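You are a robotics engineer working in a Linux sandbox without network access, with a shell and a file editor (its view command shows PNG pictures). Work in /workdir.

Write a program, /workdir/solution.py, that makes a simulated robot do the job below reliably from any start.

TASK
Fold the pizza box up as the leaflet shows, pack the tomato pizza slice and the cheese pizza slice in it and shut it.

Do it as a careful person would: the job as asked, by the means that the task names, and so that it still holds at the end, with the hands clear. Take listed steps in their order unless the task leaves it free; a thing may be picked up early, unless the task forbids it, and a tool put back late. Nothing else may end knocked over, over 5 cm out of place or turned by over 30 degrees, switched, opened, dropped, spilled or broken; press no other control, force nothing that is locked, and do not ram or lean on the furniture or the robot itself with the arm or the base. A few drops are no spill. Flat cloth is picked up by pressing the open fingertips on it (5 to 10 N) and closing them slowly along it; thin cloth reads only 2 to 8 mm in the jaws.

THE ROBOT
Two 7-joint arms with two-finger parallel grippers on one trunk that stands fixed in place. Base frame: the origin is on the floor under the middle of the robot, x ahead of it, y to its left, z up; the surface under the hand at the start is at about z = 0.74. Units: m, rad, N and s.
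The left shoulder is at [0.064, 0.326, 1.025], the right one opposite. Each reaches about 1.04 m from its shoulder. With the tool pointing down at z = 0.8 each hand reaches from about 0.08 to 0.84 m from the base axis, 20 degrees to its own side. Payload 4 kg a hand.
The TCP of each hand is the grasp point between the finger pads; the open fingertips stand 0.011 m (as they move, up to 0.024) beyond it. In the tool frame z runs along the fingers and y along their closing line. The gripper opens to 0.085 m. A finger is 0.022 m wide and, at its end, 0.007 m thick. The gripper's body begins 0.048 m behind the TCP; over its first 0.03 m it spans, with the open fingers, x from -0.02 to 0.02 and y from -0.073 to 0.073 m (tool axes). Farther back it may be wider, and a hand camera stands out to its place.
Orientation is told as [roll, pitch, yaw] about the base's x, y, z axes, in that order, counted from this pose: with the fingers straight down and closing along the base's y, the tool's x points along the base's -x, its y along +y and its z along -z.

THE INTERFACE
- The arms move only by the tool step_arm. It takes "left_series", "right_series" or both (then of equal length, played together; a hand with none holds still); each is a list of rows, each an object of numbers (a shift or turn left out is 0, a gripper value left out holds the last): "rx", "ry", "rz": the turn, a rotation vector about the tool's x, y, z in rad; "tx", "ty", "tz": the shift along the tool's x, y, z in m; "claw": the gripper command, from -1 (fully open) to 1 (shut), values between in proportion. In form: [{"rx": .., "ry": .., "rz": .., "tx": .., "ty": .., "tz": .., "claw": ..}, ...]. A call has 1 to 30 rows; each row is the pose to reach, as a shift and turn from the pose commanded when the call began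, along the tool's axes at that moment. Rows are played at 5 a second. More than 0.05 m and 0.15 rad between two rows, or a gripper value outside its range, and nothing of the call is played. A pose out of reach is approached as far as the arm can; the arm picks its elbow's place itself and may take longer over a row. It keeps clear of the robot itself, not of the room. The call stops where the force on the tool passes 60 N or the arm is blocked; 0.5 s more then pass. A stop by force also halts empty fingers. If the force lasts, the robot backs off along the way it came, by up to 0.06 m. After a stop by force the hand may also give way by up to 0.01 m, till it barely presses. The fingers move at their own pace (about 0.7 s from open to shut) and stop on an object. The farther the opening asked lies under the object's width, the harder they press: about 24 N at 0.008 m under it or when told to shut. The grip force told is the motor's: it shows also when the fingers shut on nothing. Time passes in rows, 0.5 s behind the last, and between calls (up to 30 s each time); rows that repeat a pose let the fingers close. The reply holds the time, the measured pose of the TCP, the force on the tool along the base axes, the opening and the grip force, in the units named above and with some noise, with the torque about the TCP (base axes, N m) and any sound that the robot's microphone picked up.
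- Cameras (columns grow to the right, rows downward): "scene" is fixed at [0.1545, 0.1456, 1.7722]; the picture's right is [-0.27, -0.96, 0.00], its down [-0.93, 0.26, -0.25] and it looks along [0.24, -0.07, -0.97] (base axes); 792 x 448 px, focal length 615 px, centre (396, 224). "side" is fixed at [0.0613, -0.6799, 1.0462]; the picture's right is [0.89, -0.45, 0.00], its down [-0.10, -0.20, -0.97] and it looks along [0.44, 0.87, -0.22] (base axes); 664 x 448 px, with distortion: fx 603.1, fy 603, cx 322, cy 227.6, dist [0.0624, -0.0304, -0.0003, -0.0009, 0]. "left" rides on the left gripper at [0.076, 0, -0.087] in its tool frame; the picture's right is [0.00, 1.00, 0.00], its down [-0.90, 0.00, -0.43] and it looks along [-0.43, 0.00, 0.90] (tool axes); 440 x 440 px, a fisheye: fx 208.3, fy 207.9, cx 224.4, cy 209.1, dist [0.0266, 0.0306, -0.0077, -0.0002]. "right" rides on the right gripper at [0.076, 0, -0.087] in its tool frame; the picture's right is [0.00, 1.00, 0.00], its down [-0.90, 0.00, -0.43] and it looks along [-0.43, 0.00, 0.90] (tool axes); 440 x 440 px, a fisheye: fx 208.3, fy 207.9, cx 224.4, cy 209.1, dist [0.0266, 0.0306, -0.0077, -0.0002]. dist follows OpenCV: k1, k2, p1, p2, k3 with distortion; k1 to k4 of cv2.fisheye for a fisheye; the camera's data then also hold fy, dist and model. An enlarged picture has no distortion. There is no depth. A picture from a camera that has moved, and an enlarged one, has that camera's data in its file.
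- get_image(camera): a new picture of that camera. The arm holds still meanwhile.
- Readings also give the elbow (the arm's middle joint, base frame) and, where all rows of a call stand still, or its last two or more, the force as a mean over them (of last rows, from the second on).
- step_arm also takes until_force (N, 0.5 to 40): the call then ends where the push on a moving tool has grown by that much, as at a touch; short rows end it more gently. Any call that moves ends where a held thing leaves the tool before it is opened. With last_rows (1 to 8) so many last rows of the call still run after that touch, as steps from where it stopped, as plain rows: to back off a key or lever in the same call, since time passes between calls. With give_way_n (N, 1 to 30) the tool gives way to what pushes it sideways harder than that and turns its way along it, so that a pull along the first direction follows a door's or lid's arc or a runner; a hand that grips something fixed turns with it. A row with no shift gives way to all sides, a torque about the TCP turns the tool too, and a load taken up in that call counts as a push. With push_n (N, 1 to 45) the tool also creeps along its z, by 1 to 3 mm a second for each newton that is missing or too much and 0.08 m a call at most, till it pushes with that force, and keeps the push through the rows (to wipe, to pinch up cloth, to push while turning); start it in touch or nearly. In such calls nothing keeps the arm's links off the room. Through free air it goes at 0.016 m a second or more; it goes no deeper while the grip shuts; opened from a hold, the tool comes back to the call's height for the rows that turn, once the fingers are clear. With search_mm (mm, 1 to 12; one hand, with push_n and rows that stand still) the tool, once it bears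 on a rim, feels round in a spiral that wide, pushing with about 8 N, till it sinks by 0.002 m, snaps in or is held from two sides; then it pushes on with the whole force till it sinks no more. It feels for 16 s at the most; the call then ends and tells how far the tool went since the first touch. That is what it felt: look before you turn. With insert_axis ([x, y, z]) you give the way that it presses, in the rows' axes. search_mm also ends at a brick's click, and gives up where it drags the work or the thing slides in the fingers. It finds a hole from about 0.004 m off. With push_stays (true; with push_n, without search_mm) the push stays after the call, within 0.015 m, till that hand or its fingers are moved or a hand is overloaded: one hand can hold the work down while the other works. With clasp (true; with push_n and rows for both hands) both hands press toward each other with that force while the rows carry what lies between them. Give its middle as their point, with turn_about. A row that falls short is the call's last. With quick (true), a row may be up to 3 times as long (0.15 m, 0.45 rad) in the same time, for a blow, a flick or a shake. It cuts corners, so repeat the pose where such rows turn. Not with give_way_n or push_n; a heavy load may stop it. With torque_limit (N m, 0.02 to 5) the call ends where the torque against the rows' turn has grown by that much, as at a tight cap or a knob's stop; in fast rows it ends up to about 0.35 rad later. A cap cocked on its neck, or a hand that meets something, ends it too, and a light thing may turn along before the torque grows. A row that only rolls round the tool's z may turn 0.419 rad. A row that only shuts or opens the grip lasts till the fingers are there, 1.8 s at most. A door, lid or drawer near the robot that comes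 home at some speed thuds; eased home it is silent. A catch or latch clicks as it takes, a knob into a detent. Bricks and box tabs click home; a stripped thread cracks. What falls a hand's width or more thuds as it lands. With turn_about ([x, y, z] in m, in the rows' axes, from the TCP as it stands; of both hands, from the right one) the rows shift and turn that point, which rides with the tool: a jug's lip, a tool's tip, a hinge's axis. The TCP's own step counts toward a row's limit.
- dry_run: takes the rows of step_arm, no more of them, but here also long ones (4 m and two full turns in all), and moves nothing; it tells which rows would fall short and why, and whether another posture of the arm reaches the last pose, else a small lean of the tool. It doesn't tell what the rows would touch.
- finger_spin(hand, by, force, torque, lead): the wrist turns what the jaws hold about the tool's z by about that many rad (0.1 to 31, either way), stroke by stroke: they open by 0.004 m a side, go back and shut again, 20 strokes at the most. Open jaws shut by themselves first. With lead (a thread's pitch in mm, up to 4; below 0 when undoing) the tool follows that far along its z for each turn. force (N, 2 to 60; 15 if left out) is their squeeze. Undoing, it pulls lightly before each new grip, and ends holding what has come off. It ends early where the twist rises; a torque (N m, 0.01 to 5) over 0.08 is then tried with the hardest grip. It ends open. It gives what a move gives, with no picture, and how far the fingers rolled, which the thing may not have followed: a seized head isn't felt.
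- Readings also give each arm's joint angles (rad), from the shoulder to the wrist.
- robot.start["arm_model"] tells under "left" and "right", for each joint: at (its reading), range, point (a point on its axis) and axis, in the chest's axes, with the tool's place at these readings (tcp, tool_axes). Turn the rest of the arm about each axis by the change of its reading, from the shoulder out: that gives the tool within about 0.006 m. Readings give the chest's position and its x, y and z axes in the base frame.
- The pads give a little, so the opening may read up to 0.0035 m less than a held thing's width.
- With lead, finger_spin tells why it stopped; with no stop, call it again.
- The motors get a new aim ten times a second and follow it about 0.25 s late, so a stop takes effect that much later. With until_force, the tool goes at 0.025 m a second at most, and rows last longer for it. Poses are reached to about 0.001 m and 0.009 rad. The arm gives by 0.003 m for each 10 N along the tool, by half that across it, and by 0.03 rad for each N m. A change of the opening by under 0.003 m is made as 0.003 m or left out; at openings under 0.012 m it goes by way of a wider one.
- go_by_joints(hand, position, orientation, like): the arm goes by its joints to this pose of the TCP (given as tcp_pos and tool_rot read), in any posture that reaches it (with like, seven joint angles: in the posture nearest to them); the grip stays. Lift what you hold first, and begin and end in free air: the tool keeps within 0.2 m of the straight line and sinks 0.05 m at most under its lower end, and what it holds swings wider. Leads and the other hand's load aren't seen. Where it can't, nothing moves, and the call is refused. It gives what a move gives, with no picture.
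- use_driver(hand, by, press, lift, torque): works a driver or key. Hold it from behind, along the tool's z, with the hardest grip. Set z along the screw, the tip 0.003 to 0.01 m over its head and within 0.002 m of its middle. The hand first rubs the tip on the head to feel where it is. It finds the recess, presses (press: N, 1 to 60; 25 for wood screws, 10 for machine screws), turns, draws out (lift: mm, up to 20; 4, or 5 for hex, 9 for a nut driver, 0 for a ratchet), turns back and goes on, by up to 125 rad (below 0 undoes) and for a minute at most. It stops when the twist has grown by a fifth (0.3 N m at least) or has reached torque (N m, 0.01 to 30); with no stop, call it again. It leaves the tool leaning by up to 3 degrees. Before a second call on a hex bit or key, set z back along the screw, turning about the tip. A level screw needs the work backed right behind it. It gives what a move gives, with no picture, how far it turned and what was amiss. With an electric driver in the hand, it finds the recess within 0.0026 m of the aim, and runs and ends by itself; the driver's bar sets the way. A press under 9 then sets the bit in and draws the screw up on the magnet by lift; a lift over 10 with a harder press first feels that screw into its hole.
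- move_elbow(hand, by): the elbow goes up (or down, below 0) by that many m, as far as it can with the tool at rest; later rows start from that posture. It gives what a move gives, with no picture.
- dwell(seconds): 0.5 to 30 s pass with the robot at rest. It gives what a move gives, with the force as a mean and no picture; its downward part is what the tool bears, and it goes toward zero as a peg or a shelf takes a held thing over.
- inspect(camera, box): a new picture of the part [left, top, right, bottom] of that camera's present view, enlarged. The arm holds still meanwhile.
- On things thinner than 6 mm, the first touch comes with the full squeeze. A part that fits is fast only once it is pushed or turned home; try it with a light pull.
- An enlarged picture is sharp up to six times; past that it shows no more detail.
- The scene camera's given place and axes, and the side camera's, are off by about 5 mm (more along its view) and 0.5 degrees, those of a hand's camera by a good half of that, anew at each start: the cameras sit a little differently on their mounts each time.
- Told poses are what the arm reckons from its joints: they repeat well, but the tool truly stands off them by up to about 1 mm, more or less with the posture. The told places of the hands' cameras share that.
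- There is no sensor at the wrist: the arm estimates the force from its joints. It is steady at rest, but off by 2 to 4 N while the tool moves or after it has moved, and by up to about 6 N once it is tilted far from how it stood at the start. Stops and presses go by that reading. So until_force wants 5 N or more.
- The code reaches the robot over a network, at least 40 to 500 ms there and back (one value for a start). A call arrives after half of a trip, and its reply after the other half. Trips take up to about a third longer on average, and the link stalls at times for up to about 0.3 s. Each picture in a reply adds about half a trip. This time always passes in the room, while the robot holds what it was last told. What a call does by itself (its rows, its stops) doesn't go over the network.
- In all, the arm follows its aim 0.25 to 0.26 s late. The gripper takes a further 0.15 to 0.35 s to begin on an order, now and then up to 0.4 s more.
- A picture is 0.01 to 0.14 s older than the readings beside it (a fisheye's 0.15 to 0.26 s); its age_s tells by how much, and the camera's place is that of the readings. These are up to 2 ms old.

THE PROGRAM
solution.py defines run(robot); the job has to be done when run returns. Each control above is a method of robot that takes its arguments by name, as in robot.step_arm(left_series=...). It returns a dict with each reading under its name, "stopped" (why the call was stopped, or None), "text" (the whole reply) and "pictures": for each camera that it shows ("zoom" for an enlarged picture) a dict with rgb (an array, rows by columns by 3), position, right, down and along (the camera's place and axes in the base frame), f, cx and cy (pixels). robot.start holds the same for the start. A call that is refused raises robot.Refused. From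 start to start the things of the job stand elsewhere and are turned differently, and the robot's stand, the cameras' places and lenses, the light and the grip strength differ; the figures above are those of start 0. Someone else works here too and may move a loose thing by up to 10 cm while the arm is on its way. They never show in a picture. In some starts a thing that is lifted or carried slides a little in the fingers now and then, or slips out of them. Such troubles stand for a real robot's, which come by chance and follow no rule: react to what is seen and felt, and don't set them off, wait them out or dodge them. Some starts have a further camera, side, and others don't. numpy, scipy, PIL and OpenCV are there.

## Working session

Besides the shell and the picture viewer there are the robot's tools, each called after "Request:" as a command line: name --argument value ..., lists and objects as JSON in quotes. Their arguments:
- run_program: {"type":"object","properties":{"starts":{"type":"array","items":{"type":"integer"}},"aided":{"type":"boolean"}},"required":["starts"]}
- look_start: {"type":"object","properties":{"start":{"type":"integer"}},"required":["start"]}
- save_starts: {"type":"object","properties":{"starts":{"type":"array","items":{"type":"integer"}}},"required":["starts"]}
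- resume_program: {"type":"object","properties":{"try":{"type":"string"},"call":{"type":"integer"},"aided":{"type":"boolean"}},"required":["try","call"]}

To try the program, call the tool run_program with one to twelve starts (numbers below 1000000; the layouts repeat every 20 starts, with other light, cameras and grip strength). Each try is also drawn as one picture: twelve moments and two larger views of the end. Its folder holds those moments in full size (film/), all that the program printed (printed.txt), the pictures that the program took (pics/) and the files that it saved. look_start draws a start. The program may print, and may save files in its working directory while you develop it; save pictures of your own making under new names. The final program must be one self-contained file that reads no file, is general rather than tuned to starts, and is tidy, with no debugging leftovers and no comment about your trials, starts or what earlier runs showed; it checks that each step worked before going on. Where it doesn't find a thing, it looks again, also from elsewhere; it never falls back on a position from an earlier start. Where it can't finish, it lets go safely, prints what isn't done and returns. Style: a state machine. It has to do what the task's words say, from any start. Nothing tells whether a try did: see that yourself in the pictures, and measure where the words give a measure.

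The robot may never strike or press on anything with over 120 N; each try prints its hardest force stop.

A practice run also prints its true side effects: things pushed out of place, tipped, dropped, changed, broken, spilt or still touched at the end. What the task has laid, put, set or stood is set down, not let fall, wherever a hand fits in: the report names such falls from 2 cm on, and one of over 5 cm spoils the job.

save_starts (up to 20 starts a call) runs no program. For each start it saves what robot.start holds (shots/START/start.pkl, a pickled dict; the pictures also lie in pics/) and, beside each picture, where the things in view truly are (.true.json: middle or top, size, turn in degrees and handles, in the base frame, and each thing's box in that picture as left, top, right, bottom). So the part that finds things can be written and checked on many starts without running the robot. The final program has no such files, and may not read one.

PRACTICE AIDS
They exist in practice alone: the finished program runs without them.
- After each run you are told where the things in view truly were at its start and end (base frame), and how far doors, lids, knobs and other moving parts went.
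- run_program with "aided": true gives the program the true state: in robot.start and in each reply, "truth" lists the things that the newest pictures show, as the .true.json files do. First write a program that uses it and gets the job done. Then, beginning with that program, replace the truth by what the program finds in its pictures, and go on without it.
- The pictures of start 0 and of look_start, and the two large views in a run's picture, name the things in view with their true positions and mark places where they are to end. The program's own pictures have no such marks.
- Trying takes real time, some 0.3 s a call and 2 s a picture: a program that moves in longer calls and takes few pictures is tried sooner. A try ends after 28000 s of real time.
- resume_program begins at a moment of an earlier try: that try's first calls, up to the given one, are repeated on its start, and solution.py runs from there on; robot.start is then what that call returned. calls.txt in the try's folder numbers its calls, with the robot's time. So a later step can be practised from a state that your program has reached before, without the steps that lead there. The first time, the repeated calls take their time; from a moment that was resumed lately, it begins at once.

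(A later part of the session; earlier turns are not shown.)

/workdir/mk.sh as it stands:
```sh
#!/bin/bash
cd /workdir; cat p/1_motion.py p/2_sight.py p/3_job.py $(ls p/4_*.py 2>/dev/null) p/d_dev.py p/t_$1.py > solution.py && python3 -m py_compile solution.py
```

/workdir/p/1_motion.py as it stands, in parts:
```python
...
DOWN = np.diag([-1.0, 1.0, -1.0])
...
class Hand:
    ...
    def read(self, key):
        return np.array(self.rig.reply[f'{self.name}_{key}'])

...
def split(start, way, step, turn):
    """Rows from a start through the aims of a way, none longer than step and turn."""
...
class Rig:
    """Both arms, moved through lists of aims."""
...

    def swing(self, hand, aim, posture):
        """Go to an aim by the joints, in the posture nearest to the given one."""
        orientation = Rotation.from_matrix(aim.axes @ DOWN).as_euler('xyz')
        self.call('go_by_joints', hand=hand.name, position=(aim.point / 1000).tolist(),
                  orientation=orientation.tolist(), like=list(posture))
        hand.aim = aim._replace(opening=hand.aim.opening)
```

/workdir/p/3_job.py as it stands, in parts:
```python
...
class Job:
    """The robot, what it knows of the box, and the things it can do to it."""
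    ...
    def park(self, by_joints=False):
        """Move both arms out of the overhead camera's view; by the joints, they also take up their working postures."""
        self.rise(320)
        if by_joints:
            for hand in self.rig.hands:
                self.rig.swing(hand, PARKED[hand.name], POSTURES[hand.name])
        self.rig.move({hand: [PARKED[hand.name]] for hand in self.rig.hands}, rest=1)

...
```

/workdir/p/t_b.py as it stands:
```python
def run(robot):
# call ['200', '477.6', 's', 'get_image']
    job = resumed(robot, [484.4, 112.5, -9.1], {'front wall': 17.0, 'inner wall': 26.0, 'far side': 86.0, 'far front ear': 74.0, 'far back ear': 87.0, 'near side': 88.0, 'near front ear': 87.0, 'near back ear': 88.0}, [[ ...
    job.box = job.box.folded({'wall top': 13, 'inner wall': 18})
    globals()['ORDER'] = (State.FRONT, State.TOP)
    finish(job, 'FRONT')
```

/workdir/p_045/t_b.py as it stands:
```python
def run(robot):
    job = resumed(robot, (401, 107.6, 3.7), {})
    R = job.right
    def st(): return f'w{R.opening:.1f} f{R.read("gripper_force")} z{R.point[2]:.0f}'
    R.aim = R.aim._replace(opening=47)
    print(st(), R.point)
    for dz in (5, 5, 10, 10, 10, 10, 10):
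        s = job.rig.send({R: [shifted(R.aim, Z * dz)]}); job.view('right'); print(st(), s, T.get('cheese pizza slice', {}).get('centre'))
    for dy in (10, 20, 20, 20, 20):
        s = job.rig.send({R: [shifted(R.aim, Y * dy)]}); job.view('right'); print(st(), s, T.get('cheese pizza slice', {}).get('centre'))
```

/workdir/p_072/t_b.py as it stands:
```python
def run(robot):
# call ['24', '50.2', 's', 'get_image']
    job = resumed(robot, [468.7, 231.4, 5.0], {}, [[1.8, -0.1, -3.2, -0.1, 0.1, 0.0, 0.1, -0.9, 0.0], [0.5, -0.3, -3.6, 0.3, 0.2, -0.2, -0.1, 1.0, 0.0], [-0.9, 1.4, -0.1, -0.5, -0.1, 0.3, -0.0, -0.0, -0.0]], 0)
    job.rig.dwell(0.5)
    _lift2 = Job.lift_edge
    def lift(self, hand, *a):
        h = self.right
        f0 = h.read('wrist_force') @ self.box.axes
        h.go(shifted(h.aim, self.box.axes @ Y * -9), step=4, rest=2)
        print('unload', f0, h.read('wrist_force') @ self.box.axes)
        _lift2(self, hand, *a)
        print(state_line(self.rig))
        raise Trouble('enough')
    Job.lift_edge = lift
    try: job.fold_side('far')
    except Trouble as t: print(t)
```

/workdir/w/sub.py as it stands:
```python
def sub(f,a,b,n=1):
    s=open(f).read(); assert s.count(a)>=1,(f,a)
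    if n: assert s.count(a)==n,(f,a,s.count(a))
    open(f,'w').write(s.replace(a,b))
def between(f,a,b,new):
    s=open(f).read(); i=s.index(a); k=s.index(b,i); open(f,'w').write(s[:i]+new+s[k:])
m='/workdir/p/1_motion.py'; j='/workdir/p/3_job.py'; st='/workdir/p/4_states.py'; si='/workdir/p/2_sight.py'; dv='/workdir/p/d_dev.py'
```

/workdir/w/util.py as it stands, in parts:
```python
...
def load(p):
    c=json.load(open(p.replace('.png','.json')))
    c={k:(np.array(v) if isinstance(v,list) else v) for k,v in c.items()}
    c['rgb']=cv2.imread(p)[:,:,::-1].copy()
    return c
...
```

```bash
cd /workdir; cat p/2_sight.py
```

```text
# ---------------------------------------------------------------- the box

CARD = 3.0
Panel = namedtuple('Panel', 'parent outward hinge outline')


def across(half):
    """An outline made of a half and its mirror image."""
    return half + [(-x, y) for x, y in reversed(half)]


def blank():
    """The panels of the flat blank, parents first; each folds up about a crease at `hinge` along `outward`.

    The base counts as a panel that tips up off the table about its back crease.
    """
    panels = {
        'base': Panel('table', -Y, -86.5, across([(81.5, -86.5), (81.5, 86.5)])),
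        'front wall': Panel('base', -Y, 86.5, across([(82.7, -86.5), (82.7, -134.6)])),
        'wall top': Panel('front wall', -Y, 134.6, across([(82.7, -134.6), (82.7, -141.2)])),
        'inner wall': Panel('wall top', -Y, 141.2, across(
            [(78.5, -141.2), (75.5, -186.7), (62, -186.7), (60, -189.7), (30, -189.7), (28, -186.7)])),
        'back wall': Panel('base', Y, 86.5, across([(81.5, 86.5), (81.5, 134.6)])),
        'lid': Panel('back wall', Y, 134.6, across([(77.2, 134.6), (77.2, 298)])),
        'flap': Panel('lid', Y, 298, across([(72, 298), (60, 337.6)])),
    }
    for name, sign in (('far', 1), ('near', -1)):
        def side(*corners):
            return [(sign * x, y) for x, y in corners]
        panels[f'{name} side'] = Panel('base', sign * X, 81.5, side(
            (81.5, -83.2), (129.5, -83.2), (129.5, 83.2), (81.5, 83.2)))
        panels[f'{name} front ear'] = Panel(f'{name} side', -Y, 83.2, side(
            (84.5, -83.2), (84.5, -142.6), (117.7, -142.6), (127.8, -122.6), (127.8, -83.2)))
        panels[f'{name} back ear'] = Panel(f'{name} side', Y, 83.2, side(
            (84.5, 83.2), (84.5, 139.1), (117.5, 139.1), (127.8, 118.3), (127.8, 83.2)))
        panels[f'{name} wing'] = Panel('lid', sign * X, 77.2, side(
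            (77.2, 140), (99, 154), (117, 185), (117, 276.3), (77.2, 291.3)))
    return panels


PANELS = blank()
NAMES = list(PANELS)


def rim_samples(spacing=6.0):
    """Points round both faces of every panel, each with its panel's number and the direction of its edge."""
    samples = []
    for number, panel in enumerate(PANELS.values()):
        corners = np.array([(x, y, 0.0) for x, y in panel.outline])
        for start, end in zip(corners, np.roll(corners, -1, axis=0)):
            count = int(np.ceil(np.linalg.norm(end - start) / spacing))
            for step in range(count):
                for face in (0, CARD):
                    point = start + (end - start) * step / count + Z * face
                    samples.append((number, point, unit(end - start), step > 0))
    return map(np.array, zip(*samples))


OWNER, RIM, TANGENT, OFF_CORNER = rim_samples()


class Box(Frame):
    """Where the box stands and how far each of its creases is folded."""

    def __init__(self, x, y, yaw, folds=None):
        super().__init__(x, y, yaw)
        self.pose = np.array([x, y, yaw], float)
        self.folds = dict.fromkeys(NAMES, 0.0) | (folds or {})

    def folded(self, folds):
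        return Box(*self.pose, self.folds | folds)

    def stances(self):
        """The ways in which the box can rest: on its base or, with the lid sprung halfway up, on that lid."""
        sprung = self.folds['back wall']
        return [self.folded({'base': angle}) for angle in ((0, sprung) if 15 < sprung < 50 else (0,))]

    def placements(self):
        """For each panel the turn and shift that take it from the flat blank to where it is in the room."""
        placed = {'table': (self.axes, self.origin)}
        for name, angle in self.folds.items():
            panel = PANELS[name]
            turn = spin(np.cross(panel.outward, Z), angle)
            crease = panel.outward * panel.hinge + Z * CARD / 2
            outer_turn, outer_shift = placed[panel.parent]
            placed[name] = outer_turn @ turn, outer_turn @ (crease - turn @ crease) + outer_shift
        return [np.array(parts[1:]) for parts in zip(*placed.values())]

    def rim(self, nudge=0.0):
        turns, shifts = self.placements()
        return np.einsum('nij,nj->ni', turns[OWNER], RIM + TANGENT * nudge) + shifts[OWNER]


# ---------------------------------------------------------------- seeing

# A mount is a camera's shift and turn off its told place in its own axes, and a further shift in the base's axes.
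MOUNT_SPREAD = (3, 3, 6, 0.3, 0.3, 0.3, 0.5, 0.5, 0.5)


class View:
    """A picture and its camera."""

    def __init__(self, picture, mount):
        self.picture, self.mount = picture, mount
        self.position = np.array(picture['position']) * 1000
        self.axes = np.column_stack([picture[key] for key in ('right', 'down', 'along')])
        self.rgb = cv2.GaussianBlur(np.asarray(picture['rgb'], np.float32), (0, 0), 0.7)

    def project(self, points):
        picture = self.picture
        local = ((points - self.position - self.mount[6:]) @ self.axes - self.mount[:3]) @ spin(self.mount[3:6], 1)
        flat = local[..., :2] / np.maximum(local[..., 2:], 1.0)
        if picture.get('model') == 'fisheye':
            radius = np.linalg.norm(flat, axis=-1, keepdims=True) + 1e-9
            angle = np.arctan(radius)
            flat = flat / radius * angle * np.polyval([*picture['dist'][::-1], 1], angle ** 2)
        return flat * [picture['f'], picture.get('fy', picture['f'])] + [picture['cx'], picture['cy']]

    def colours(self, pixels):
        pixels = pixels.astype(np.float32)
        return cv2.remap(self.rgb, pixels[..., 0], pixels[..., 1], cv2.INTER_LINEAR)


def tan(rgb):
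    """How yellow a colour is, whatever its brightness: about 0.2 for card and 0 for the table."""
    return (rgb[..., 1] - rgb[..., 2]) / (rgb[..., 1] + rgb[..., 2] + 10)


def outline(view, box, zoom=3):
    """The rim samples that lie on the box's outline in a view, their pixels and the outward normals there."""
    pixels = view.project(box.rim())
    height, width = view.rgb.shape[:2]
    mask = np.zeros((height * zoom, width * zoom), np.uint8)
    for number in range(len(NAMES)):
        bottom, top = (np.round(pixels[OWNER == number][face::2] * zoom).astype(np.int32) for face in (0, 1))
        for face in (bottom, top, np.vstack([bottom, bottom[:1], top[:1], top[::-1]])):
            cv2.fillPoly(mask, [face], 1)

    def covered(places):
        return ndimage.map_coordinates(mask, places.T[::-1] * zoom, order=0, cval=1) > 0

    along = view.project(box.rim(1.0)) - pixels
    length = np.linalg.norm(along, axis=1, keepdims=True) + 1e-9
    normals = along[:, ::-1] * [1, -1] / length
    normals[covered(pixels + normals * 2)] *= -1
    free = OFF_CORNER & covered(pixels - normals * 2)
    for gap in (0.6, 2, 4):
        free &= ~covered(pixels + normals * gap)
    return np.flatnonzero(free), pixels[free], normals[free]


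def card_edges(view, pixels, normals, reach):
    """How far along its normal each pixel is from where card ends, and whether such an edge was seen at all."""
    steps = np.arange(-reach - 2, reach + 2.1, 0.5)
    colours = view.colours(pixels[:, None] + normals[:, None] * steps[:, None])
    yellow, brightness = colours[..., 1] - colours[..., 2], colours[..., 1]
    drop = (yellow[:, 2:-6] - yellow[:, 6:-2]) / (brightness[:, :-8] + 10)
    clean = ((tan(colours[:, :-8]) > 0.09) & (tan(colours[:, 8:]) < 0.6 * tan(colours[:, :-8]))
             & (brightness[:, 8:] > 0.45 * brightness[:, :-8]))
    best = np.argmax(drop * clean * (1 - 0.4 * np.abs(steps[4:-4]) / reach), axis=1)
    near = np.clip(best[:, None] + np.arange(-3, 4), 0, drop.shape[1] - 1)
    weights = np.maximum(np.take_along_axis(yellow[:, 2:-6] - yellow[:, 6:-2], near, 1), 1e-3) ** 2
    rows = np.arange(len(best))
    return np.average(steps[4:-4][near], axis=1, weights=weights), clean[rows, best] & (drop[rows, best] > 0.07)


def fit(box, views, slack=None, mounts=(), reaches=(14, 10, 7, 5, 3, 3)):
    """Fit the box's outline to the card's edges in the views.

    The folds named in `slack` may change by about so many degrees, and the given camera mounts are fitted too.
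    Gives the box and the share of its outline that lies on an edge.
    """
    slack = slack or {}
    expected = np.concatenate([box.pose, [box.folds[name] for name in slack], *mounts])
    spread = np.concatenate([[50, 50, 20], list(slack.values()), np.tile(MOUNT_SPREAD, len(mounts))])

    def build(values):
        for mount, new in zip(mounts, values[3 + len(slack):].reshape(-1, 9)):
            mount[:] = new
        return Box(*values[:3], box.folds | dict(zip(slack, values[3:])))

    values = expected.copy()
    for reach in reaches:
        found, total = [], 0
        for view in views:
            samples, pixels, normals = outline(view, build(values))
            if len(samples):
                offsets, seen = card_edges(view, pixels, normals, reach)
                found.append((view, samples[seen], (pixels + normals * offsets[:, None])[seen], normals[seen]))
                total += len(samples)

        def misses(values):
            rim = build(values).rim()
            return np.concatenate([np.sum((view.project(rim[samples]) - edges) * normals, axis=1)
                                   for view, samples, edges, normals in found] + [[]])

        first = misses(values)
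        slopes = np.column_stack([(misses(values + step) - first) / 0.01 for step in np.eye(len(values)) * 0.01])
        change = np.zeros(len(values))
        for scale in np.linspace(reach / 2, reach / 5, 5):
            weighted = slopes.T / (1 + ((first + slopes @ change) / scale) ** 2) / 2
            change = -np.linalg.solve(weighted @ slopes + np.diag(spread ** -2.0),
                                      weighted @ first + (values - expected) / spread ** 2)
        values = values + change
    share = np.sum(np.abs(misses(values)) < 1.2) / max(total, 1)
    return build(values), share


def measure(box, views, guesses=()):
    """Fit the box as it is thought to be folded and as in each guess; gives the fit that suits the views best."""
    slack = {name: 25 if 'ear' in name.split() else 5 for name, angle in box.folds.items() if angle}
    fits = [fit(box.folded(guess), views, slack | dict.fromkeys(guess, 25)) for guess in ({}, *guesses)]
    return max(fits, key=lambda pair: pair[1] - any(pair[0].folds[name] < -20 for guess in guesses for name in guess))


def ear_angle(views, box, name):
    """The angle at which an ear's free edges show best; a folded ear is darker than the card behind it."""
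    own = (OWNER == NAMES.index(name)) & OFF_CORNER & (np.abs(RIM[:, 0]) > 90) & (np.abs(RIM[:, 1]) > 90)
    angles, contrasts = np.arange(-60, 130, 2), []
    for angle in angles:
        guess = box.folded({name: angle})
        edge, middle = guess.rim()[own], guess.rim()[OWNER == NAMES.index(name)].mean(axis=0)
        contrast = 0
        for view in views:
            pixels = view.project(edge)
            normals = (view.project(guess.rim(1.0)[own]) - pixels)[:, ::-1] * [1, -1]
            normals *= np.sign(np.sum(normals * (pixels - view.project(middle)), axis=1, keepdims=True))
            normals *= 2 / (np.linalg.norm(normals, axis=1, keepdims=True) + 1e-9)
            inner, outer = view.colours(np.stack([pixels - normals, pixels + normals]))
            step = np.log((outer[:, 2] + 10) / (inner[:, 2] + 10))
            contrast += np.mean(np.clip(step, -0.3, 0.3) * (tan(inner) > 0.1))
        contrasts.append(contrast)
    return angles[np.argmax(contrasts)]


class Plan:
    """A level patch of the room as a view shows it, resampled on a square grid."""

    def __init__(self, view, low, high, cell, z=TABLE):
        self.view, self.low, self.cell, self.z = view, np.array(low, float), cell, z
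        x, y = np.meshgrid(*(np.arange(a, b, cell) for a, b in zip(low, high)))
        self.rgb = view.colours(view.project(np.stack([x, y, np.full_like(x, z)], axis=-1)))

    def cells(self, points):
        """Where points appear on the grid, as columns and rows."""
        rays = points - self.view.position
        seen = self.view.position + rays * ((self.z - self.view.position[2]) / rays[..., 2:])
        return (seen[..., :2] - self.low) / self.cell

    def shadow(self, box):
        """The cells that the box covers."""
        mask = np.zeros(self.rgb.shape[:2], np.uint8)
        cells = np.round(self.cells(box.rim())).astype(np.int32)
        for number in range(len(NAMES)):
            cv2.fillConvexPoly(mask, cv2.convexHull(cells[OWNER == number]), 1)
        return mask


def ringed(mask, ring):
    """A pattern that takes the mean in a ring round a mask from the mean in the mask."""
    around = cv2.dilate(mask, cv2.getStructuringElement(cv2.MORPH_ELLIPSE, (2 * ring + 1,) * 2)) - mask
    return (mask / mask.sum() - around / around.sum()).astype(np.float32)


def search_box(view, box):
    """Look all over the table for a box that is folded like the given one."""
    plan = Plan(view, (0, -500), (900, 900), 4.0)
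    score = np.interp(tan(plan.rgb), [0.08, 0.14, 0.34, 0.42], [0, 1, 1, 0]).astype(np.float32)
    found = []
    for yaw in range(-60, 61, 4):
        pattern = ringed(plan.shadow(Box(*box.origin[:2], yaw, box.folds)), 4)
        left, top, width, height = cv2.boundingRect(np.uint8(pattern != 0))
        merits = cv2.matchTemplate(score, pattern[top:top + height, left:left + width], cv2.TM_CCORR)
        _, merit, _, place = cv2.minMaxLoc(merits)
        found.append((merit, Box(*(box.origin[:2] + np.subtract(place, (left, top)) * plan.cell), yaw, box.folds)))
    return max(found, key=lambda pair: pair[0])[1]


Slice = namedtuple('Slice', 'frame merit redness')
SLICE = np.array([52.0, 125.0, 18.0])
BOARD = 8.0


def match_slices(plan, score, least):
    """The places where a slice fits a score best and is bright in red and mottled, none overlapping a better one."""
    size = int(170 / plan.cell)
    corners = np.array([(1, 1, 0), (1, -1, 0), (-1, -1, 0), (-1, 1, 0)]) * SLICE / 2
    matches = []
    for yaw in range(-110, 70, 3):
        mask = np.zeros((size, size), np.uint8)
        shape = (corners @ spin(Z, yaw).T)[:, :2] / plan.cell + (size - 1) / 2
        cv2.fillConvexPoly(mask, np.round(shape * 16).astype(np.int32), 1, shift=4)
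        pattern = ringed(mask, int(8 / plan.cell))
        merits = cv2.matchTemplate(score.astype(np.float32), pattern, cv2.TM_CCORR)
        for row, column in np.argwhere((merits == ndimage.maximum_filter(merits, 15)) & (merits > least)):
            patch = plan.rgb[row:row + size, column:column + size] + 10
            red, green, blue = patch[ndimage.binary_erosion(mask, iterations=int(6 / plan.cell))].T
            if np.median(red) > 0.88 * np.median(patch[pattern < 0, 0]) and np.std(np.log(red / blue)) > 0.04:
                middle = plan.low + (np.array([column, row]) + (size - 1) / 2) * plan.cell
                redness = np.mean(np.log(red * blue / green ** 2))
                matches.append(Slice(Frame(*middle, yaw), merits[row, column], redness))
    slices = []
    for match in sorted(matches, key=lambda match: -match.merit):
        if all(np.any(np.abs(other.frame.local(match.frame.origin)) > SLICE * 0.8) for other in slices):
            slices.append(match)
    return slices


def loose_slices(view, box, middle, reach, cell):
    """The slices that lie outside the box within reach of a place: they are warmer in colour than their ground."""
    plan = Plan(view, np.subtract(middle, reach), np.add(middle, reach), cell, TABLE + BOARD + SLICE[2] * 0.6)
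    red, _, blue = np.moveaxis(plan.rgb + 10, -1, 0)
    warmth = np.log(red / blue)
    pale = np.percentile(warmth[red > np.percentile(red, 60)], 25)
    return match_slices(plan, np.interp(warmth - pale, [0.1, 0.3], [0, 1]) * (1 - plan.shadow(box)), 0.6)


def packed_slices(view, box):
    """The slices that lie in the tray: they are brighter than its floor."""
    plan = Plan(view, box.origin[:2] - 150, box.origin[:2] + 150, 1.5, TABLE + CARD + SLICE[2] * 0.8)
    slices = match_slices(plan, np.log(plan.rgb[..., 0] + 10), 0.3)
    return [found for found in slices if np.abs(box.local(found.frame.origin)[:2]).max() < 65]


def grid(*ranges):
    """Every combination of values from the ranges."""
    return np.stack(np.meshgrid(*ranges), axis=-1).reshape(-1, len(ranges))


class Room:
    """The free table round the box, as the overhead camera shows it."""

    def __init__(self, view, box):
        self.plan = plan = Plan(view, (100, -400), (800, 800), 2.0)
        own = cv2.dilate(plan.shadow(box), np.ones((7, 7), np.uint8)) > 0
        shade = cv2.GaussianBlur(np.log(plan.rgb + 20), (0, 0), 1.0)
        edges = (np.hypot(*np.gradient(shade, axis=(0, 1))).max(axis=-1) > 0.018) & ~own
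        labels = ndimage.label(edges)[0]
        taken = edges & (np.bincount(labels.ravel())[labels] > 40)

        # The table's near edge is the last place where it gets brighter all along its length.
        rise = np.ma.masked_array(np.roll(shade, -3, 1) - np.roll(shade, 3, 1), np.dstack([own] * 3) | (plan.rgb == 0))
        brinks = np.ma.median(rise[:, :110, 2], axis=0).filled(0) > 0.25
        brink = max(np.flatnonzero(brinks).max(initial=0) - 3, 0)
        taken[:, :brink] = True

        # Food lies on a white board, which can be lost in the glare of the table.
        food = ndimage.binary_opening((plan.rgb[..., 0] > 1.45 * plan.rgb[..., 2]) & ~own, iterations=8)
        food[:, :brink + 10] = False
        taken |= ndimage.distance_transform_edt(~food) * plan.cell < 14
        self.clearance = ndimage.distance_transform_edt(~taken) * plan.cell

    def crowding(self, poses, footprint, margin):
        """For each pose (x, y, yaw), how badly the points of a footprint crowd other things."""
        x, y, yaw = np.moveaxis(poses[..., None], -2, 0)
        places = np.stack([y + sin(yaw) * footprint[:, 0] + cos(yaw) * footprint[:, 1] - self.plan.low[1],
                           x + cos(yaw) * footprint[:, 0] - sin(yaw) * footprint[:, 1] - self.plan.low[0]])
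        gaps = ndimage.map_coordinates(self.clearance, places / self.plan.cell, order=1)
        return np.sum(np.maximum(1 - gaps / margin, 0) ** 2, axis=-1)

    def cost(self, pose, footprint, awkwardness):
        return self.crowding(pose, footprint, 14) + awkwardness(Frame(*pose))

    def best_place(self, footprint, awkwardness):
        """The pose at which a footprint has room and the arms reach well."""
        poses = grid(np.arange(370, 500, 5.0), np.arange(40, 280, 5.0), np.arange(-14, 15, 2.0))
        return min(poses, key=lambda pose: self.cost(pose, footprint, awkwardness))

    def best_way(self, start, goal, footprint):
        """Poses that take a footprint from a start to a goal with the least crowding."""
        swerves = grid(np.arange(-45, 46, 15.0), np.arange(-45, 46, 15.0), np.arange(-9, 10, 4.5))
        parts = np.linspace(0, 1, 13)[1:, None]
        ways = start + (goal - start) * parts + swerves[:, None] * 4 * parts * (1 - parts)
        costs = self.crowding(ways, footprint, 10).sum(axis=1) + np.sum((swerves / [30, 30, 6]) ** 2, axis=1)
        return ways[np.argmin(costs)]


def round_polygon(*corners):
    """A footprint: points round a polygon."""
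    corners = np.array(corners, float)
    return np.vstack([np.linspace(start, end, int(np.linalg.norm(end - start) / 8) + 1, endpoint=False)
                      for start, end in zip(corners, np.roll(corners, -1, axis=0))])
```

```bash
cd /workdir; ls runs | tail -20; cat w/q.py; head -12 runs/079_start125/moves.txt | cut -c1-420; head -8 runs/079_start125/calls.txt | cut -c1-400
```

```text
065_start38
065_start39
065_start49
066_start35
067_start49
068_start49
069_start49
072_start28
073_start119
073_start121
073_start122
073_start123
073_start125
073_start135
074_start125
075_start122
076_start121
077_start122
078_start122
079_start125
import sys,re,glob
for d in sorted(glob.glob(f'/workdir/runs/{sys.argv[1]}*')):
    print(d); last=None
    L=[l for l in open(d+'/moves.txt')]
    for i,l in enumerate(L):
        w=l.split(); q=re.findall(r'\[[^\]]*\]',l.split(' Q ')[1])
        if (w[2].startswith(tuple(sys.argv[2].split(',')))) : print(w[0],w[1],w[2].split(':')[0],*[x.replace(',','') for x in q[:4]])
1.3 FIND rise:673 lr L [72.8 238. 333.4] w85 g[-0.1 0.3 0.3] F[4. -3. 0.] R [31.8 -233. 333.1] w85 g[-0.2 0.4 0. ] F[-0. -1. -2.] Q [0.59, 0.43, 1.13, 1.41, -0.39, 1.54, -2.62] [0.22, 0.24, 1.4] [0.34, 0.39, -0.34, 1.27, 0.13, 1.5, 2.47] [0.21, -0.28, 1.42]  
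29.5 FIND park:682 lr L [-80.3 410. 320.1] w85 g[-0.3 0. 0.1] F[2. -2. 0.] R [-39.7 -549.7 320.2] w85 g[0.3 0.3 0.2] F[0. 0. -1.] Q [1.37, -0.58, 1.44, 1.67, -2.57, -1.56, 1.61] [0.03, 0.55, 1.38] [-1.34, 0.51, -1.69, 1.7, -2.64, -1.52, 1.17] [0.09, -0.53, 1.4]  
33.8 FIND calibrate:727 lr L [59.1 230.5 200.1] w85 g[-0.4 0.3 0.1] F[1. -2. -0.] R [58.2 -29.6 199.8] w85 g[-0.5 0.2 -0.2] F[-0. -1. -1.] Q [1.9, -0.58, 1.74, 1.95, -2.52, -1.17, 1.17] [0.14, 0.54, 1.38] [0.6, 0.94, -0.94, 0.98, -2.43, -1.51, 0.23] [0.34, -0.15, 1.28]  
37.4 FIND calibrate:727 lr L [119.6 99.7 200.3] w85 g[0.5 -0.3 0.3] F[2. -2. 1.] R [-2. -159.6 199.9] w85 g[-0.3 0. -0.1] F[0. 0. -1.] Q [2.51, -0.5, 2.15, 1.78, -2.68, -1.12, -0.51] [0.23, 0.43, 1.4] [0.19, 0.88, -1.4, 1.57, -2.27, -1.44, 1.49] [0.38, -0.28, 1.3]  
40.9 FIND calibrate:727 lr L [59. 0.2 200.7] w85 g[0.2 -0. 0.7] F[1. -3. 1.] R [58.4 -199.5 200.2] w85 g[0.2 0.3 0.2] F[0. 0. -2.] Q [2.56, -0.66, 1.7, 1.9, -2.44, -1.23, 0.47] [0.28, 0.46, 1.36] [0.15, 0.7, -1.03, 1.53, -2.52, -1.27, 0.3] [0.32, -0.3, 1.35]  
44.6 FIND calibrate:727 lr L [28.9 100.3 200. ] w85 g[-0.2 0. 0. ] F[1. -1. 0.] R [118.5 -159.9 199.9] w85 g[0.2 0.1 -0.1] F[-2. -1. -0.] Q [2.28, -1.03, 1.21, 2.06, -2.21, -1.6, 1.83] [0.3, 0.6, 1.25] [0.41, 0.72, -0.61, 1.25, -2.74, -1.3, -1.01] [0.31, -0.23, 1.34]  
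48.4 FIND calibrate:727 lr L [58.7 70.4 200.4] w85 g[-0.3 0.2 0.4] F[3. -3. 0.] R [58.5 -129.7 200.1] w85 g[0.1 0.1 0.1] F[0. -0. -1.] Q [2.33, -0.68, 1.61, 1.96, -2.42, -1.25, 0.6] [0.25, 0.51, 1.36] [0.34, 0.79, -1.0, 1.34, -2.48, -1.36, 0.24] [0.34, -0.24, 1.32]  
50.1 FIND rise:673 lr L [60.3 72.2 213.6] w85 g[0.1 -0.3 0.5] F[3. -3. 1.] R [59.5 -127.8 212.8] w85 g[0.3 -0.3 -0.3] F[1. -1. -1.] Q [2.31, -0.67, 1.58, 1.93, -2.44, -1.29, 0.61] [0.24, 0.51, 1.36] [0.34, 0.78, -1.0, 1.32, -2.49, -1.38, 0.25] [0.34, -0.24, 1.33]  
51.1 FIND hover:696 lr L [59.8 99.7 199.8] w85 g[-0. 0. -0.2] F[0. -2. 2.] R [59.4 -100. 199.8] w85 g[-0.5 0.3 -0.2] F[-0. 0. 0.] Q [2.24, -0.7, 1.58, 1.97, -2.4, -1.26, 0.64] [0.23, 0.53, 1.35] [0.41, 0.83, -0.98, 1.25, -2.47, -1.39, 0.23] [0.34, -0.21, 1.31]  
54.1 PLACE rise:673 lr L [59.5 99.9 333. ] w85 g[-0.2 0.1 -0.1] F[2. -2. 0.] R [59.4 -100.5 333.4] w85 g[-0.5 -0.3 0.3] F[-0. 0. -3.] Q [2.14, -0.58, 1.37, 1.66, -2.57, -1.6, 0.78] [0.19, 0.51, 1.38] [0.48, 0.74, -1.01, 0.92, -2.52, -1.74, 0.34] [0.31, -0.21, 1.34]  
57.6 PLACE park:682 lr L [-8.3 373.4 320.1] w85 g[-0.1 0.5 0.1] F[2. -2. 1.] R [26.5 -587.2 319.8] w85 g[-0.1 0. -0.2] F[-1. 1. -2.] Q [1.5, -0.86, 1.18, 1.66, -2.34, -1.8, 1.31] [0.05, 0.64, 1.31] [-1.38, 0.37, -1.56, 1.7, -2.77, -1.44, 1.34] [0.08, -0.48, 1.42]  
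63.2 PLACE drag_blank:779 lr L [39.6 199.8 130.3] w0 g[-0.3 -0.2 0.3] F[0. -2. 1.] R [0.6 -50.8 130.7] w0 g[0.6 -0.8 0.7] F[-2. -0. -1.] Q [1.98, -0.87, 1.55, 2.12, -2.2, -1.24, 0.7] [0.2, 0.62, 1.3] [0.58, 0.87, -0.87, 1.33, -2.48, -1.24, 0.09] [0.33, -0.16, 1.3]  
1 1.3 s step_arm
2 18.3 s go_by_joints
3 28.5 s go_by_joints
4 29.5 s step_arm
5 29.6 s get_image
6 33.8 s step_arm
7 33.9 s get_image
8 34.1 s get_image
```

```bash
cd /workdir; for d in runs/07[3-9]*; do echo $d $(grep -m1 ' park:' $d/moves.txt | sed 's/.* Q //' | cut -c1-140); done; python3 - <<'E'
import pickle,glob,numpy as np
for f in sorted(glob.glob('shots/*/start.pkl'),key=lambda s:int(s.split('/')[1]))[:60]:
    s=pickle.load(open(f,'rb'))
    print(f.split('/')[1], np.round(s['left_joint angles'],1).tolist(), np.round(s['right_joint angles'],1).tolist())
print({k:[j['range'] for j in v['joints']] if 'joints' in v else v.keys() for k,v in s['arm_model'].items() if isinstance(v,dict)})
E
```

```text
runs/073_start119 25.5 FIND park:683 lr L [-79.9 410. 319.7] w85 g[0.1 0. -0.3] F[-1. -1. -0.] R [-39.5 -550.1 319.5] w85 g[0.5 -0.1 -0.5] F[1. 1. 0.]
runs/073_start121 23.6 FIND park:683 lr L [-80. 409.9 319.7] w85 g[0. -0.1 -0.3] F[0. -0. -0.] R [-39.7 -549.7 320.2] w85 g[0.3 0.4 0.2] F[1. -1. -2.]
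runs/073_start122 25.0 FIND park:683 lr L [-79.9 410.4 320.1] w85 g[0.1 0.4 0.1] F[-0. -2. 0.] R [-40.3 -549.6 320.2] w85 g[-0.3 0.4 0.2] F[-0. -0. 1.]
runs/073_start123 28.8 FIND park:683 lr L [-80.1 409.9 320. ] w85 g[-0.1 -0.1 -0. ] F[0. -0. -0.] R [-40.2 -550. 320.1] w85 g[-0.2 0. 0.1] F[1. 0. 0.]
runs/073_start125 29.5 FIND park:683 lr L [-79.9 410. 320.3] w85 g[0.1 0. 0.3] F[2. -2. 2.] R [-40. -549.9 319.9] w85 g[0. 0.1 -0.1] F[0. 0. -0.]
runs/073_start135 24.1 FIND park:683 lr L [-79.8 409.8 320.6] w85 g[0.2 -0.2 0.6] F[0. -1. 2.] R [-40.1 -549.9 320.3] w85 g[-0.1 0.1 0.3] F[1. -1. 0.]
runs/074_start125
runs/075_start122
runs/076_start121
runs/077_start122
runs/078_start122 [-1.67, 0.62, -1.66, 1.62, -2.53, -1.58, 1.57] [0.02, 0.57, 1.37] [-1.37, 0.42, -1.61, 1.7, -2.72, -1.46, 1.29] [0.08, -0.49, 1.41]
runs/079_start125 [1.37, -0.58, 1.44, 1.67, -2.57, -1.56, 1.61] [0.03, 0.55, 1.38] [-1.34, 0.51, -1.69, 1.7, -2.64, -1.52, 1.17] [0.09, -0.53, 1.4]
0 [2.4, -0.8, 1.4, 1.6, 0.8, 1.7, 2.2] [0.1, 0.6, -0.6, 1.2, 0.3, 1.4, 2.5]
1 [-0.1, 0.4, -0.6, 1.4, 0.3, 1.4, 2.6] [-0.1, 0.3, -0.8, 1.5, 0.2, 1.4, 2.5]
2 [-0.2, 0.4, -0.7, 1.4, 0.3, 1.4, 2.6] [-0.7, 0.6, -1.5, 1.5, 0.6, 1.5, 2.4]
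3 [0.6, 0.4, 1.1, 1.4, -0.4, 1.5, -2.7] [0.2, 0.6, -0.5, 1.3, 0.3, 1.4, 2.5]
4 [-0.3, 0.5, -0.7, 1.6, 0.3, 1.2, 2.6] [-0.2, 0.5, -0.9, 1.3, 0.4, 1.4, 2.5]
5 [0.7, 0.5, 1.2, 1.5, -0.5, 1.4, -2.6] [0.1, 0.6, -0.6, 1.3, 0.3, 1.3, 2.4]
6 [-0.3, 0.4, -0.7, 1.6, 0.3, 1.2, 2.7] [-0.2, 0.5, -0.8, 1.4, 0.4, 1.4, 2.5]
7 [0.0, 0.3, -0.6, 1.5, 0.2, 1.4, 2.5] [-0.4, 0.6, -1.1, 1.5, 0.5, 1.4, 2.4]
8 [-0.8, 0.6, -1.3, 1.5, 0.6, 1.5, 2.6] [0.3, 0.4, -0.3, 1.4, 0.1, 1.4, 2.5]
9 [-0.2, 0.4, -0.6, 1.5, 0.3, 1.3, 2.6] [-0.3, 0.5, -0.9, 1.4, 0.4, 1.5, 2.5]
10 [0.6, 0.6, 1.1, 1.5, -0.5, 1.4, -2.7] [-0.1, 0.6, -0.7, 1.4, 0.4, 1.4, 2.5]
11 [-0.4, 0.6, -1.2, 1.4, 0.6, 1.5, 2.4] [-0.2, 0.6, -0.8, 1.5, 0.4, 1.3, 2.5]
12 [-0.2, 0.6, -0.9, 1.3, 0.4, 1.5, 2.5] [-0.2, 0.5, -0.8, 1.4, 0.4, 1.4, 2.5]
13 [-0.8, 0.7, -1.3, 1.5, 0.7, 1.5, 2.6] [0.2, 0.4, -0.4, 1.3, 0.2, 1.5, 2.5]
14 [-0.3, 0.4, -0.8, 1.5, 0.3, 1.4, 2.7] [-0.5, 0.6, -1.0, 1.5, 0.5, 1.3, 2.5]
15 [2.4, -0.8, 1.4, 1.5, 0.8, 1.7, 2.2] [0.4, 0.4, -0.3, 1.3, 0.1, 1.4, 2.5]
16 [0.6, 0.5, 0.9, 1.5, -0.4, 1.3, -2.8] [-0.2, 0.5, -0.8, 1.3, 0.4, 1.4, 2.5]
17 [-0.1, 0.3, -0.7, 1.5, 0.2, 1.4, 2.5] [-0.3, 0.3, -0.9, 1.5, 0.2, 1.4, 2.5]
18 [0.6, 0.5, 1.0, 1.6, -0.4, 1.3, -2.6] [0.4, 0.4, -0.3, 1.3, 0.1, 1.5, 2.5]
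19 [0.6, 0.5, 1.1, 1.4, -0.5, 1.5, -2.6] [0.2, 0.4, -0.5, 1.5, 0.2, 1.3, 2.4]
100 [-0.5, 0.6, -1.2, 1.4, 0.6, 1.5, 2.4] [-0.0, 0.6, -0.6, 1.3, 0.3, 1.3, 2.5]
101 [-0.5, 0.4, -1.2, 1.6, 0.3, 1.4, 2.4] [-0.2, 0.5, -0.8, 1.4, 0.4, 1.4, 2.5]
102 [0.1, 0.6, -0.6, 1.2, 0.3, 1.4, 2.5] [-0.4, 0.6, -1.0, 1.6, 0.5, 1.3, 2.5]
103 [0.4, 0.4, 1.0, 1.4, -0.4, 1.5, -2.6] [0.4, 0.5, -0.3, 1.4, 0.1, 1.2, 2.4]
104 [-0.3, 0.5, -0.8, 1.4, 0.4, 1.3, 2.6] [-0.5, 0.6, -1.2, 1.4, 0.5, 1.5, 2.4]
105 [2.2, -0.7, 1.3, 1.6, 0.7, 1.7, 2.3] [0.3, 0.4, -0.4, 1.4, 0.2, 1.4, 2.4]
106 [-0.5, 0.6, -1.1, 1.5, 0.5, 1.4, 2.5] [-0.0, 0.6, -0.7, 1.3, 0.4, 1.4, 2.5]
107 [0.1, 0.6, -0.6, 1.3, 0.3, 1.3, 2.5] [-0.6, 0.7, -1.4, 1.6, 0.7, 1.5, 2.4]
108 [-0.8, 0.7, -1.6, 1.6, 0.7, 1.6, 2.4] [0.0, 0.6, -0.6, 1.3, 0.3, 1.4, 2.5]
109 [-0.2, 0.3, -0.6, 1.5, 0.2, 1.4, 2.8] [-0.1, 0.5, -0.7, 1.4, 0.3, 1.4, 2.5]
110 [0.5, 0.5, 0.9, 1.5, -0.4, 1.3, -2.7] [-0.1, 0.6, -0.8, 1.4, 0.4, 1.3, 2.5]
111 [2.4, -0.8, 1.4, 1.5, 0.8, 1.7, 2.3] [-0.2, 0.3, -0.8, 1.5, 0.2, 1.4, 2.5]
112 [-0.2, 0.4, -0.6, 1.5, 0.2, 1.3, 2.7] [-0.3, 0.6, -0.9, 1.4, 0.5, 1.4, 2.5]
113 [-0.5, 0.6, -1.0, 1.5, 0.5, 1.3, 2.6] [0.6, 0.3, -0.2, 1.5, 0.0, 1.4, 2.4]
114 [-0.4, 0.5, -1.0, 1.4, 0.4, 1.5, 2.6] [-0.5, 0.6, -1.1, 1.5, 0.5, 1.4, 2.5]
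115 [0.4, 0.7, 1.1, 1.4, -0.6, 1.4, -2.4] [-0.1, 0.3, -0.7, 1.4, 0.2, 1.4, 2.5]
116 [-0.4, 0.5, -0.9, 1.6, 0.4, 1.3, 2.6] [-0.0, 0.3, -0.7, 1.5, 0.2, 1.4, 2.5]
117 [-0.2, 0.4, -0.7, 1.5, 0.3, 1.3, 2.7] [-0.4, 0.5, -0.9, 1.5, 0.4, 1.3, 2.6]
118 [0.4, 0.6, 0.8, 1.3, -0.4, 1.4, -2.7] [0.1, 0.4, -0.6, 1.5, 0.2, 1.3, 2.4]
119 [-0.8, 0.6, -1.4, 1.6, 0.6, 1.4, 2.5] [-0.2, 0.6, -0.8, 1.5, 0.4, 1.3, 2.5]
120 [-0.6, 0.6, -1.2, 1.6, 0.6, 1.3, 2.5] [0.1, 0.6, -0.6, 1.2, 0.3, 1.4, 2.5]
121 [-0.7, 0.4, -1.2, 1.5, 0.4, 1.5, 2.6] [-0.2, 0.6, -0.9, 1.5, 0.4, 1.3, 2.5]
122 [-0.1, 0.5, -0.6, 1.5, 0.3, 1.3, 2.6] [-0.5, 0.5, -0.9, 1.6, 0.4, 1.3, 2.6]
123 [0.6, 0.6, 1.2, 1.5, -0.6, 1.4, -2.5] [0.4, 0.4, -0.3, 1.3, 0.1, 1.4, 2.5]
124 [-0.4, 0.5, -0.8, 1.4, 0.4, 1.4, 2.7] [-0.3, 0.6, -0.9, 1.5, 0.4, 1.2, 2.5]
125 [0.6, 0.5, 1.1, 1.6, -0.5, 1.3, -2.5] [0.3, 0.4, -0.3, 1.4, 0.1, 1.4, 2.5]
126 [-0.5, 0.5, -1.0, 1.5, 0.4, 1.4, 2.6] [-0.2, 0.5, -0.8, 1.4, 0.4, 1.4, 2.5]
127 [-0.1, 0.6, -0.8, 1.4, 0.4, 1.3, 2.5] [-0.4, 0.6, -1.1, 1.5, 0.5, 1.4, 2.5]
128 [0.2, 0.5, 0.8, 1.4, -0.4, 1.3, -2.5] [0.4, 0.5, -0.3, 1.4, 0.1, 1.3, 2.4]
129 [-0.2, 0.4, -0.6, 1.6, 0.3, 1.2, 2.7] [-0.2, 0.5, -0.9, 1.4, 0.4, 1.4, 2.5]
130 [-0.6, 0.7, -1.1, 1.4, 0.6, 1.4, 2.6] [-0.2, 0.5, -0.8, 1.4, 0.4, 1.4, 2.5]
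131 [-0.1, 0.4, -0.5, 1.6, 0.2, 1.2, 2.7] [-0.3, 0.5, -1.0, 1.4, 0.4, 1.4, 2.5]
132 [-0.2, 0.4, -0.7, 1.5, 0.3, 1.3, 2.7] [-0.5, 0.5, -1.2, 1.4, 0.5, 1.6, 2.5]
133 [0.7, 0.6, 1.2, 1.7, -0.6, 1.3, -2.5] [0.4, 0.4, -0.3, 1.3, 0.1, 1.5, 2.5]
134 [-0.1, 0.6, -0.7, 1.4, 0.3, 1.3, 2.5] [-0.5, 0.6, -1.0, 1.4, 0.5, 1.4, 2.6]
135 [-0.5, 0.4, -0.9, 1.4, 0.3, 1.5, 2.7] [-0.1, 0.5, -0.7, 1.3, 0.3, 1.4, 2.5]
136 [2.4, -0.8, 1.4, 1.5, 0.8, 1.7, 2.2] [0.1, 0.6, -0.5, 1.3, 0.3, 1.4, 2.5]
137 [-0.2, 0.5, -0.7, 1.5, 0.3, 1.3, 2.6] [-0.5, 0.6, -1.2, 1.4, 0.5, 1.5, 2.4]
138 [-0.5, 0.7, -1.0, 1.4, 0.6, 1.4, 2.7] [0.1, 0.4, -0.5, 1.4, 0.2, 1.5, 2.5]
139 [0.5, 0.5, 0.8, 1.6, -0.4, 1.3, -2.7] [0.0, 0.4, -0.7, 1.5, 0.2, 1.4, 2.4]
{'left': dict_keys(['at', 'range', 'point', 'axis', 'slides', 'tcp', 'tool_axes']), 'right': dict_keys(['at', 'range', 'point', 'axis', 'slides', 'tcp', 'tool_axes'])}grep: runs/074_start125/moves.txt: No such file or directory
grep: runs/075_start122/moves.txt: No such file or directory
```

```bash
cd /workdir; python3 - <<'E'
exec(open('/workdir/w/sub.py').read())
between(m,"    def swing(self, hand, aim, posture):","        hand.aim = aim._replace(opening=hand.aim.opening)","@@") if False else None
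s=open(m).read()
i=s.index("    def swing(self, hand, aim, posture):")
s=s[:i]+'''    def swing(self, hand, aim, posture):
        """Go to an aim by the joints and take up a posture there; from a very different one that takes more moves."""
        orientation = Rotation.from_matrix(aim.axes @ DOWN).as_euler('xyz')
        for _ in range(3):
            self.call('go_by_joints', hand=hand.name, position=(aim.point / 1000).tolist(),
                      orientation=orientation.tolist(), like=list(posture))
            hand.aim = aim._replace(opening=hand.aim.opening)
            if np.abs(hand.read('joint angles') - posture).max() < 1:
                return
'''
open(m,'w').write(s)
open('/workdir/p/t_b.py','w').write('''
def run(robot):
    job = Job(robot); JOB[0] = job
    _c = Rig.call
    def call(self, name, **a):
        r = _c(self, name, **a)
        if name == 'go_by_joints': h = getattr(self, a['hand']); print(f'{self.reply["time"]:.0f}', h.name, h.read('joint angles').round(2).tolist(), r, (h.point - np.array(a['position']) * 1000))
        return r
    Rig.call = call
    print([h.read('joint angles').round(1).tolist() for h in job.rig.hands])
    job.park(True)
''')
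E
./mk.sh b
```

```text
(no output)
```

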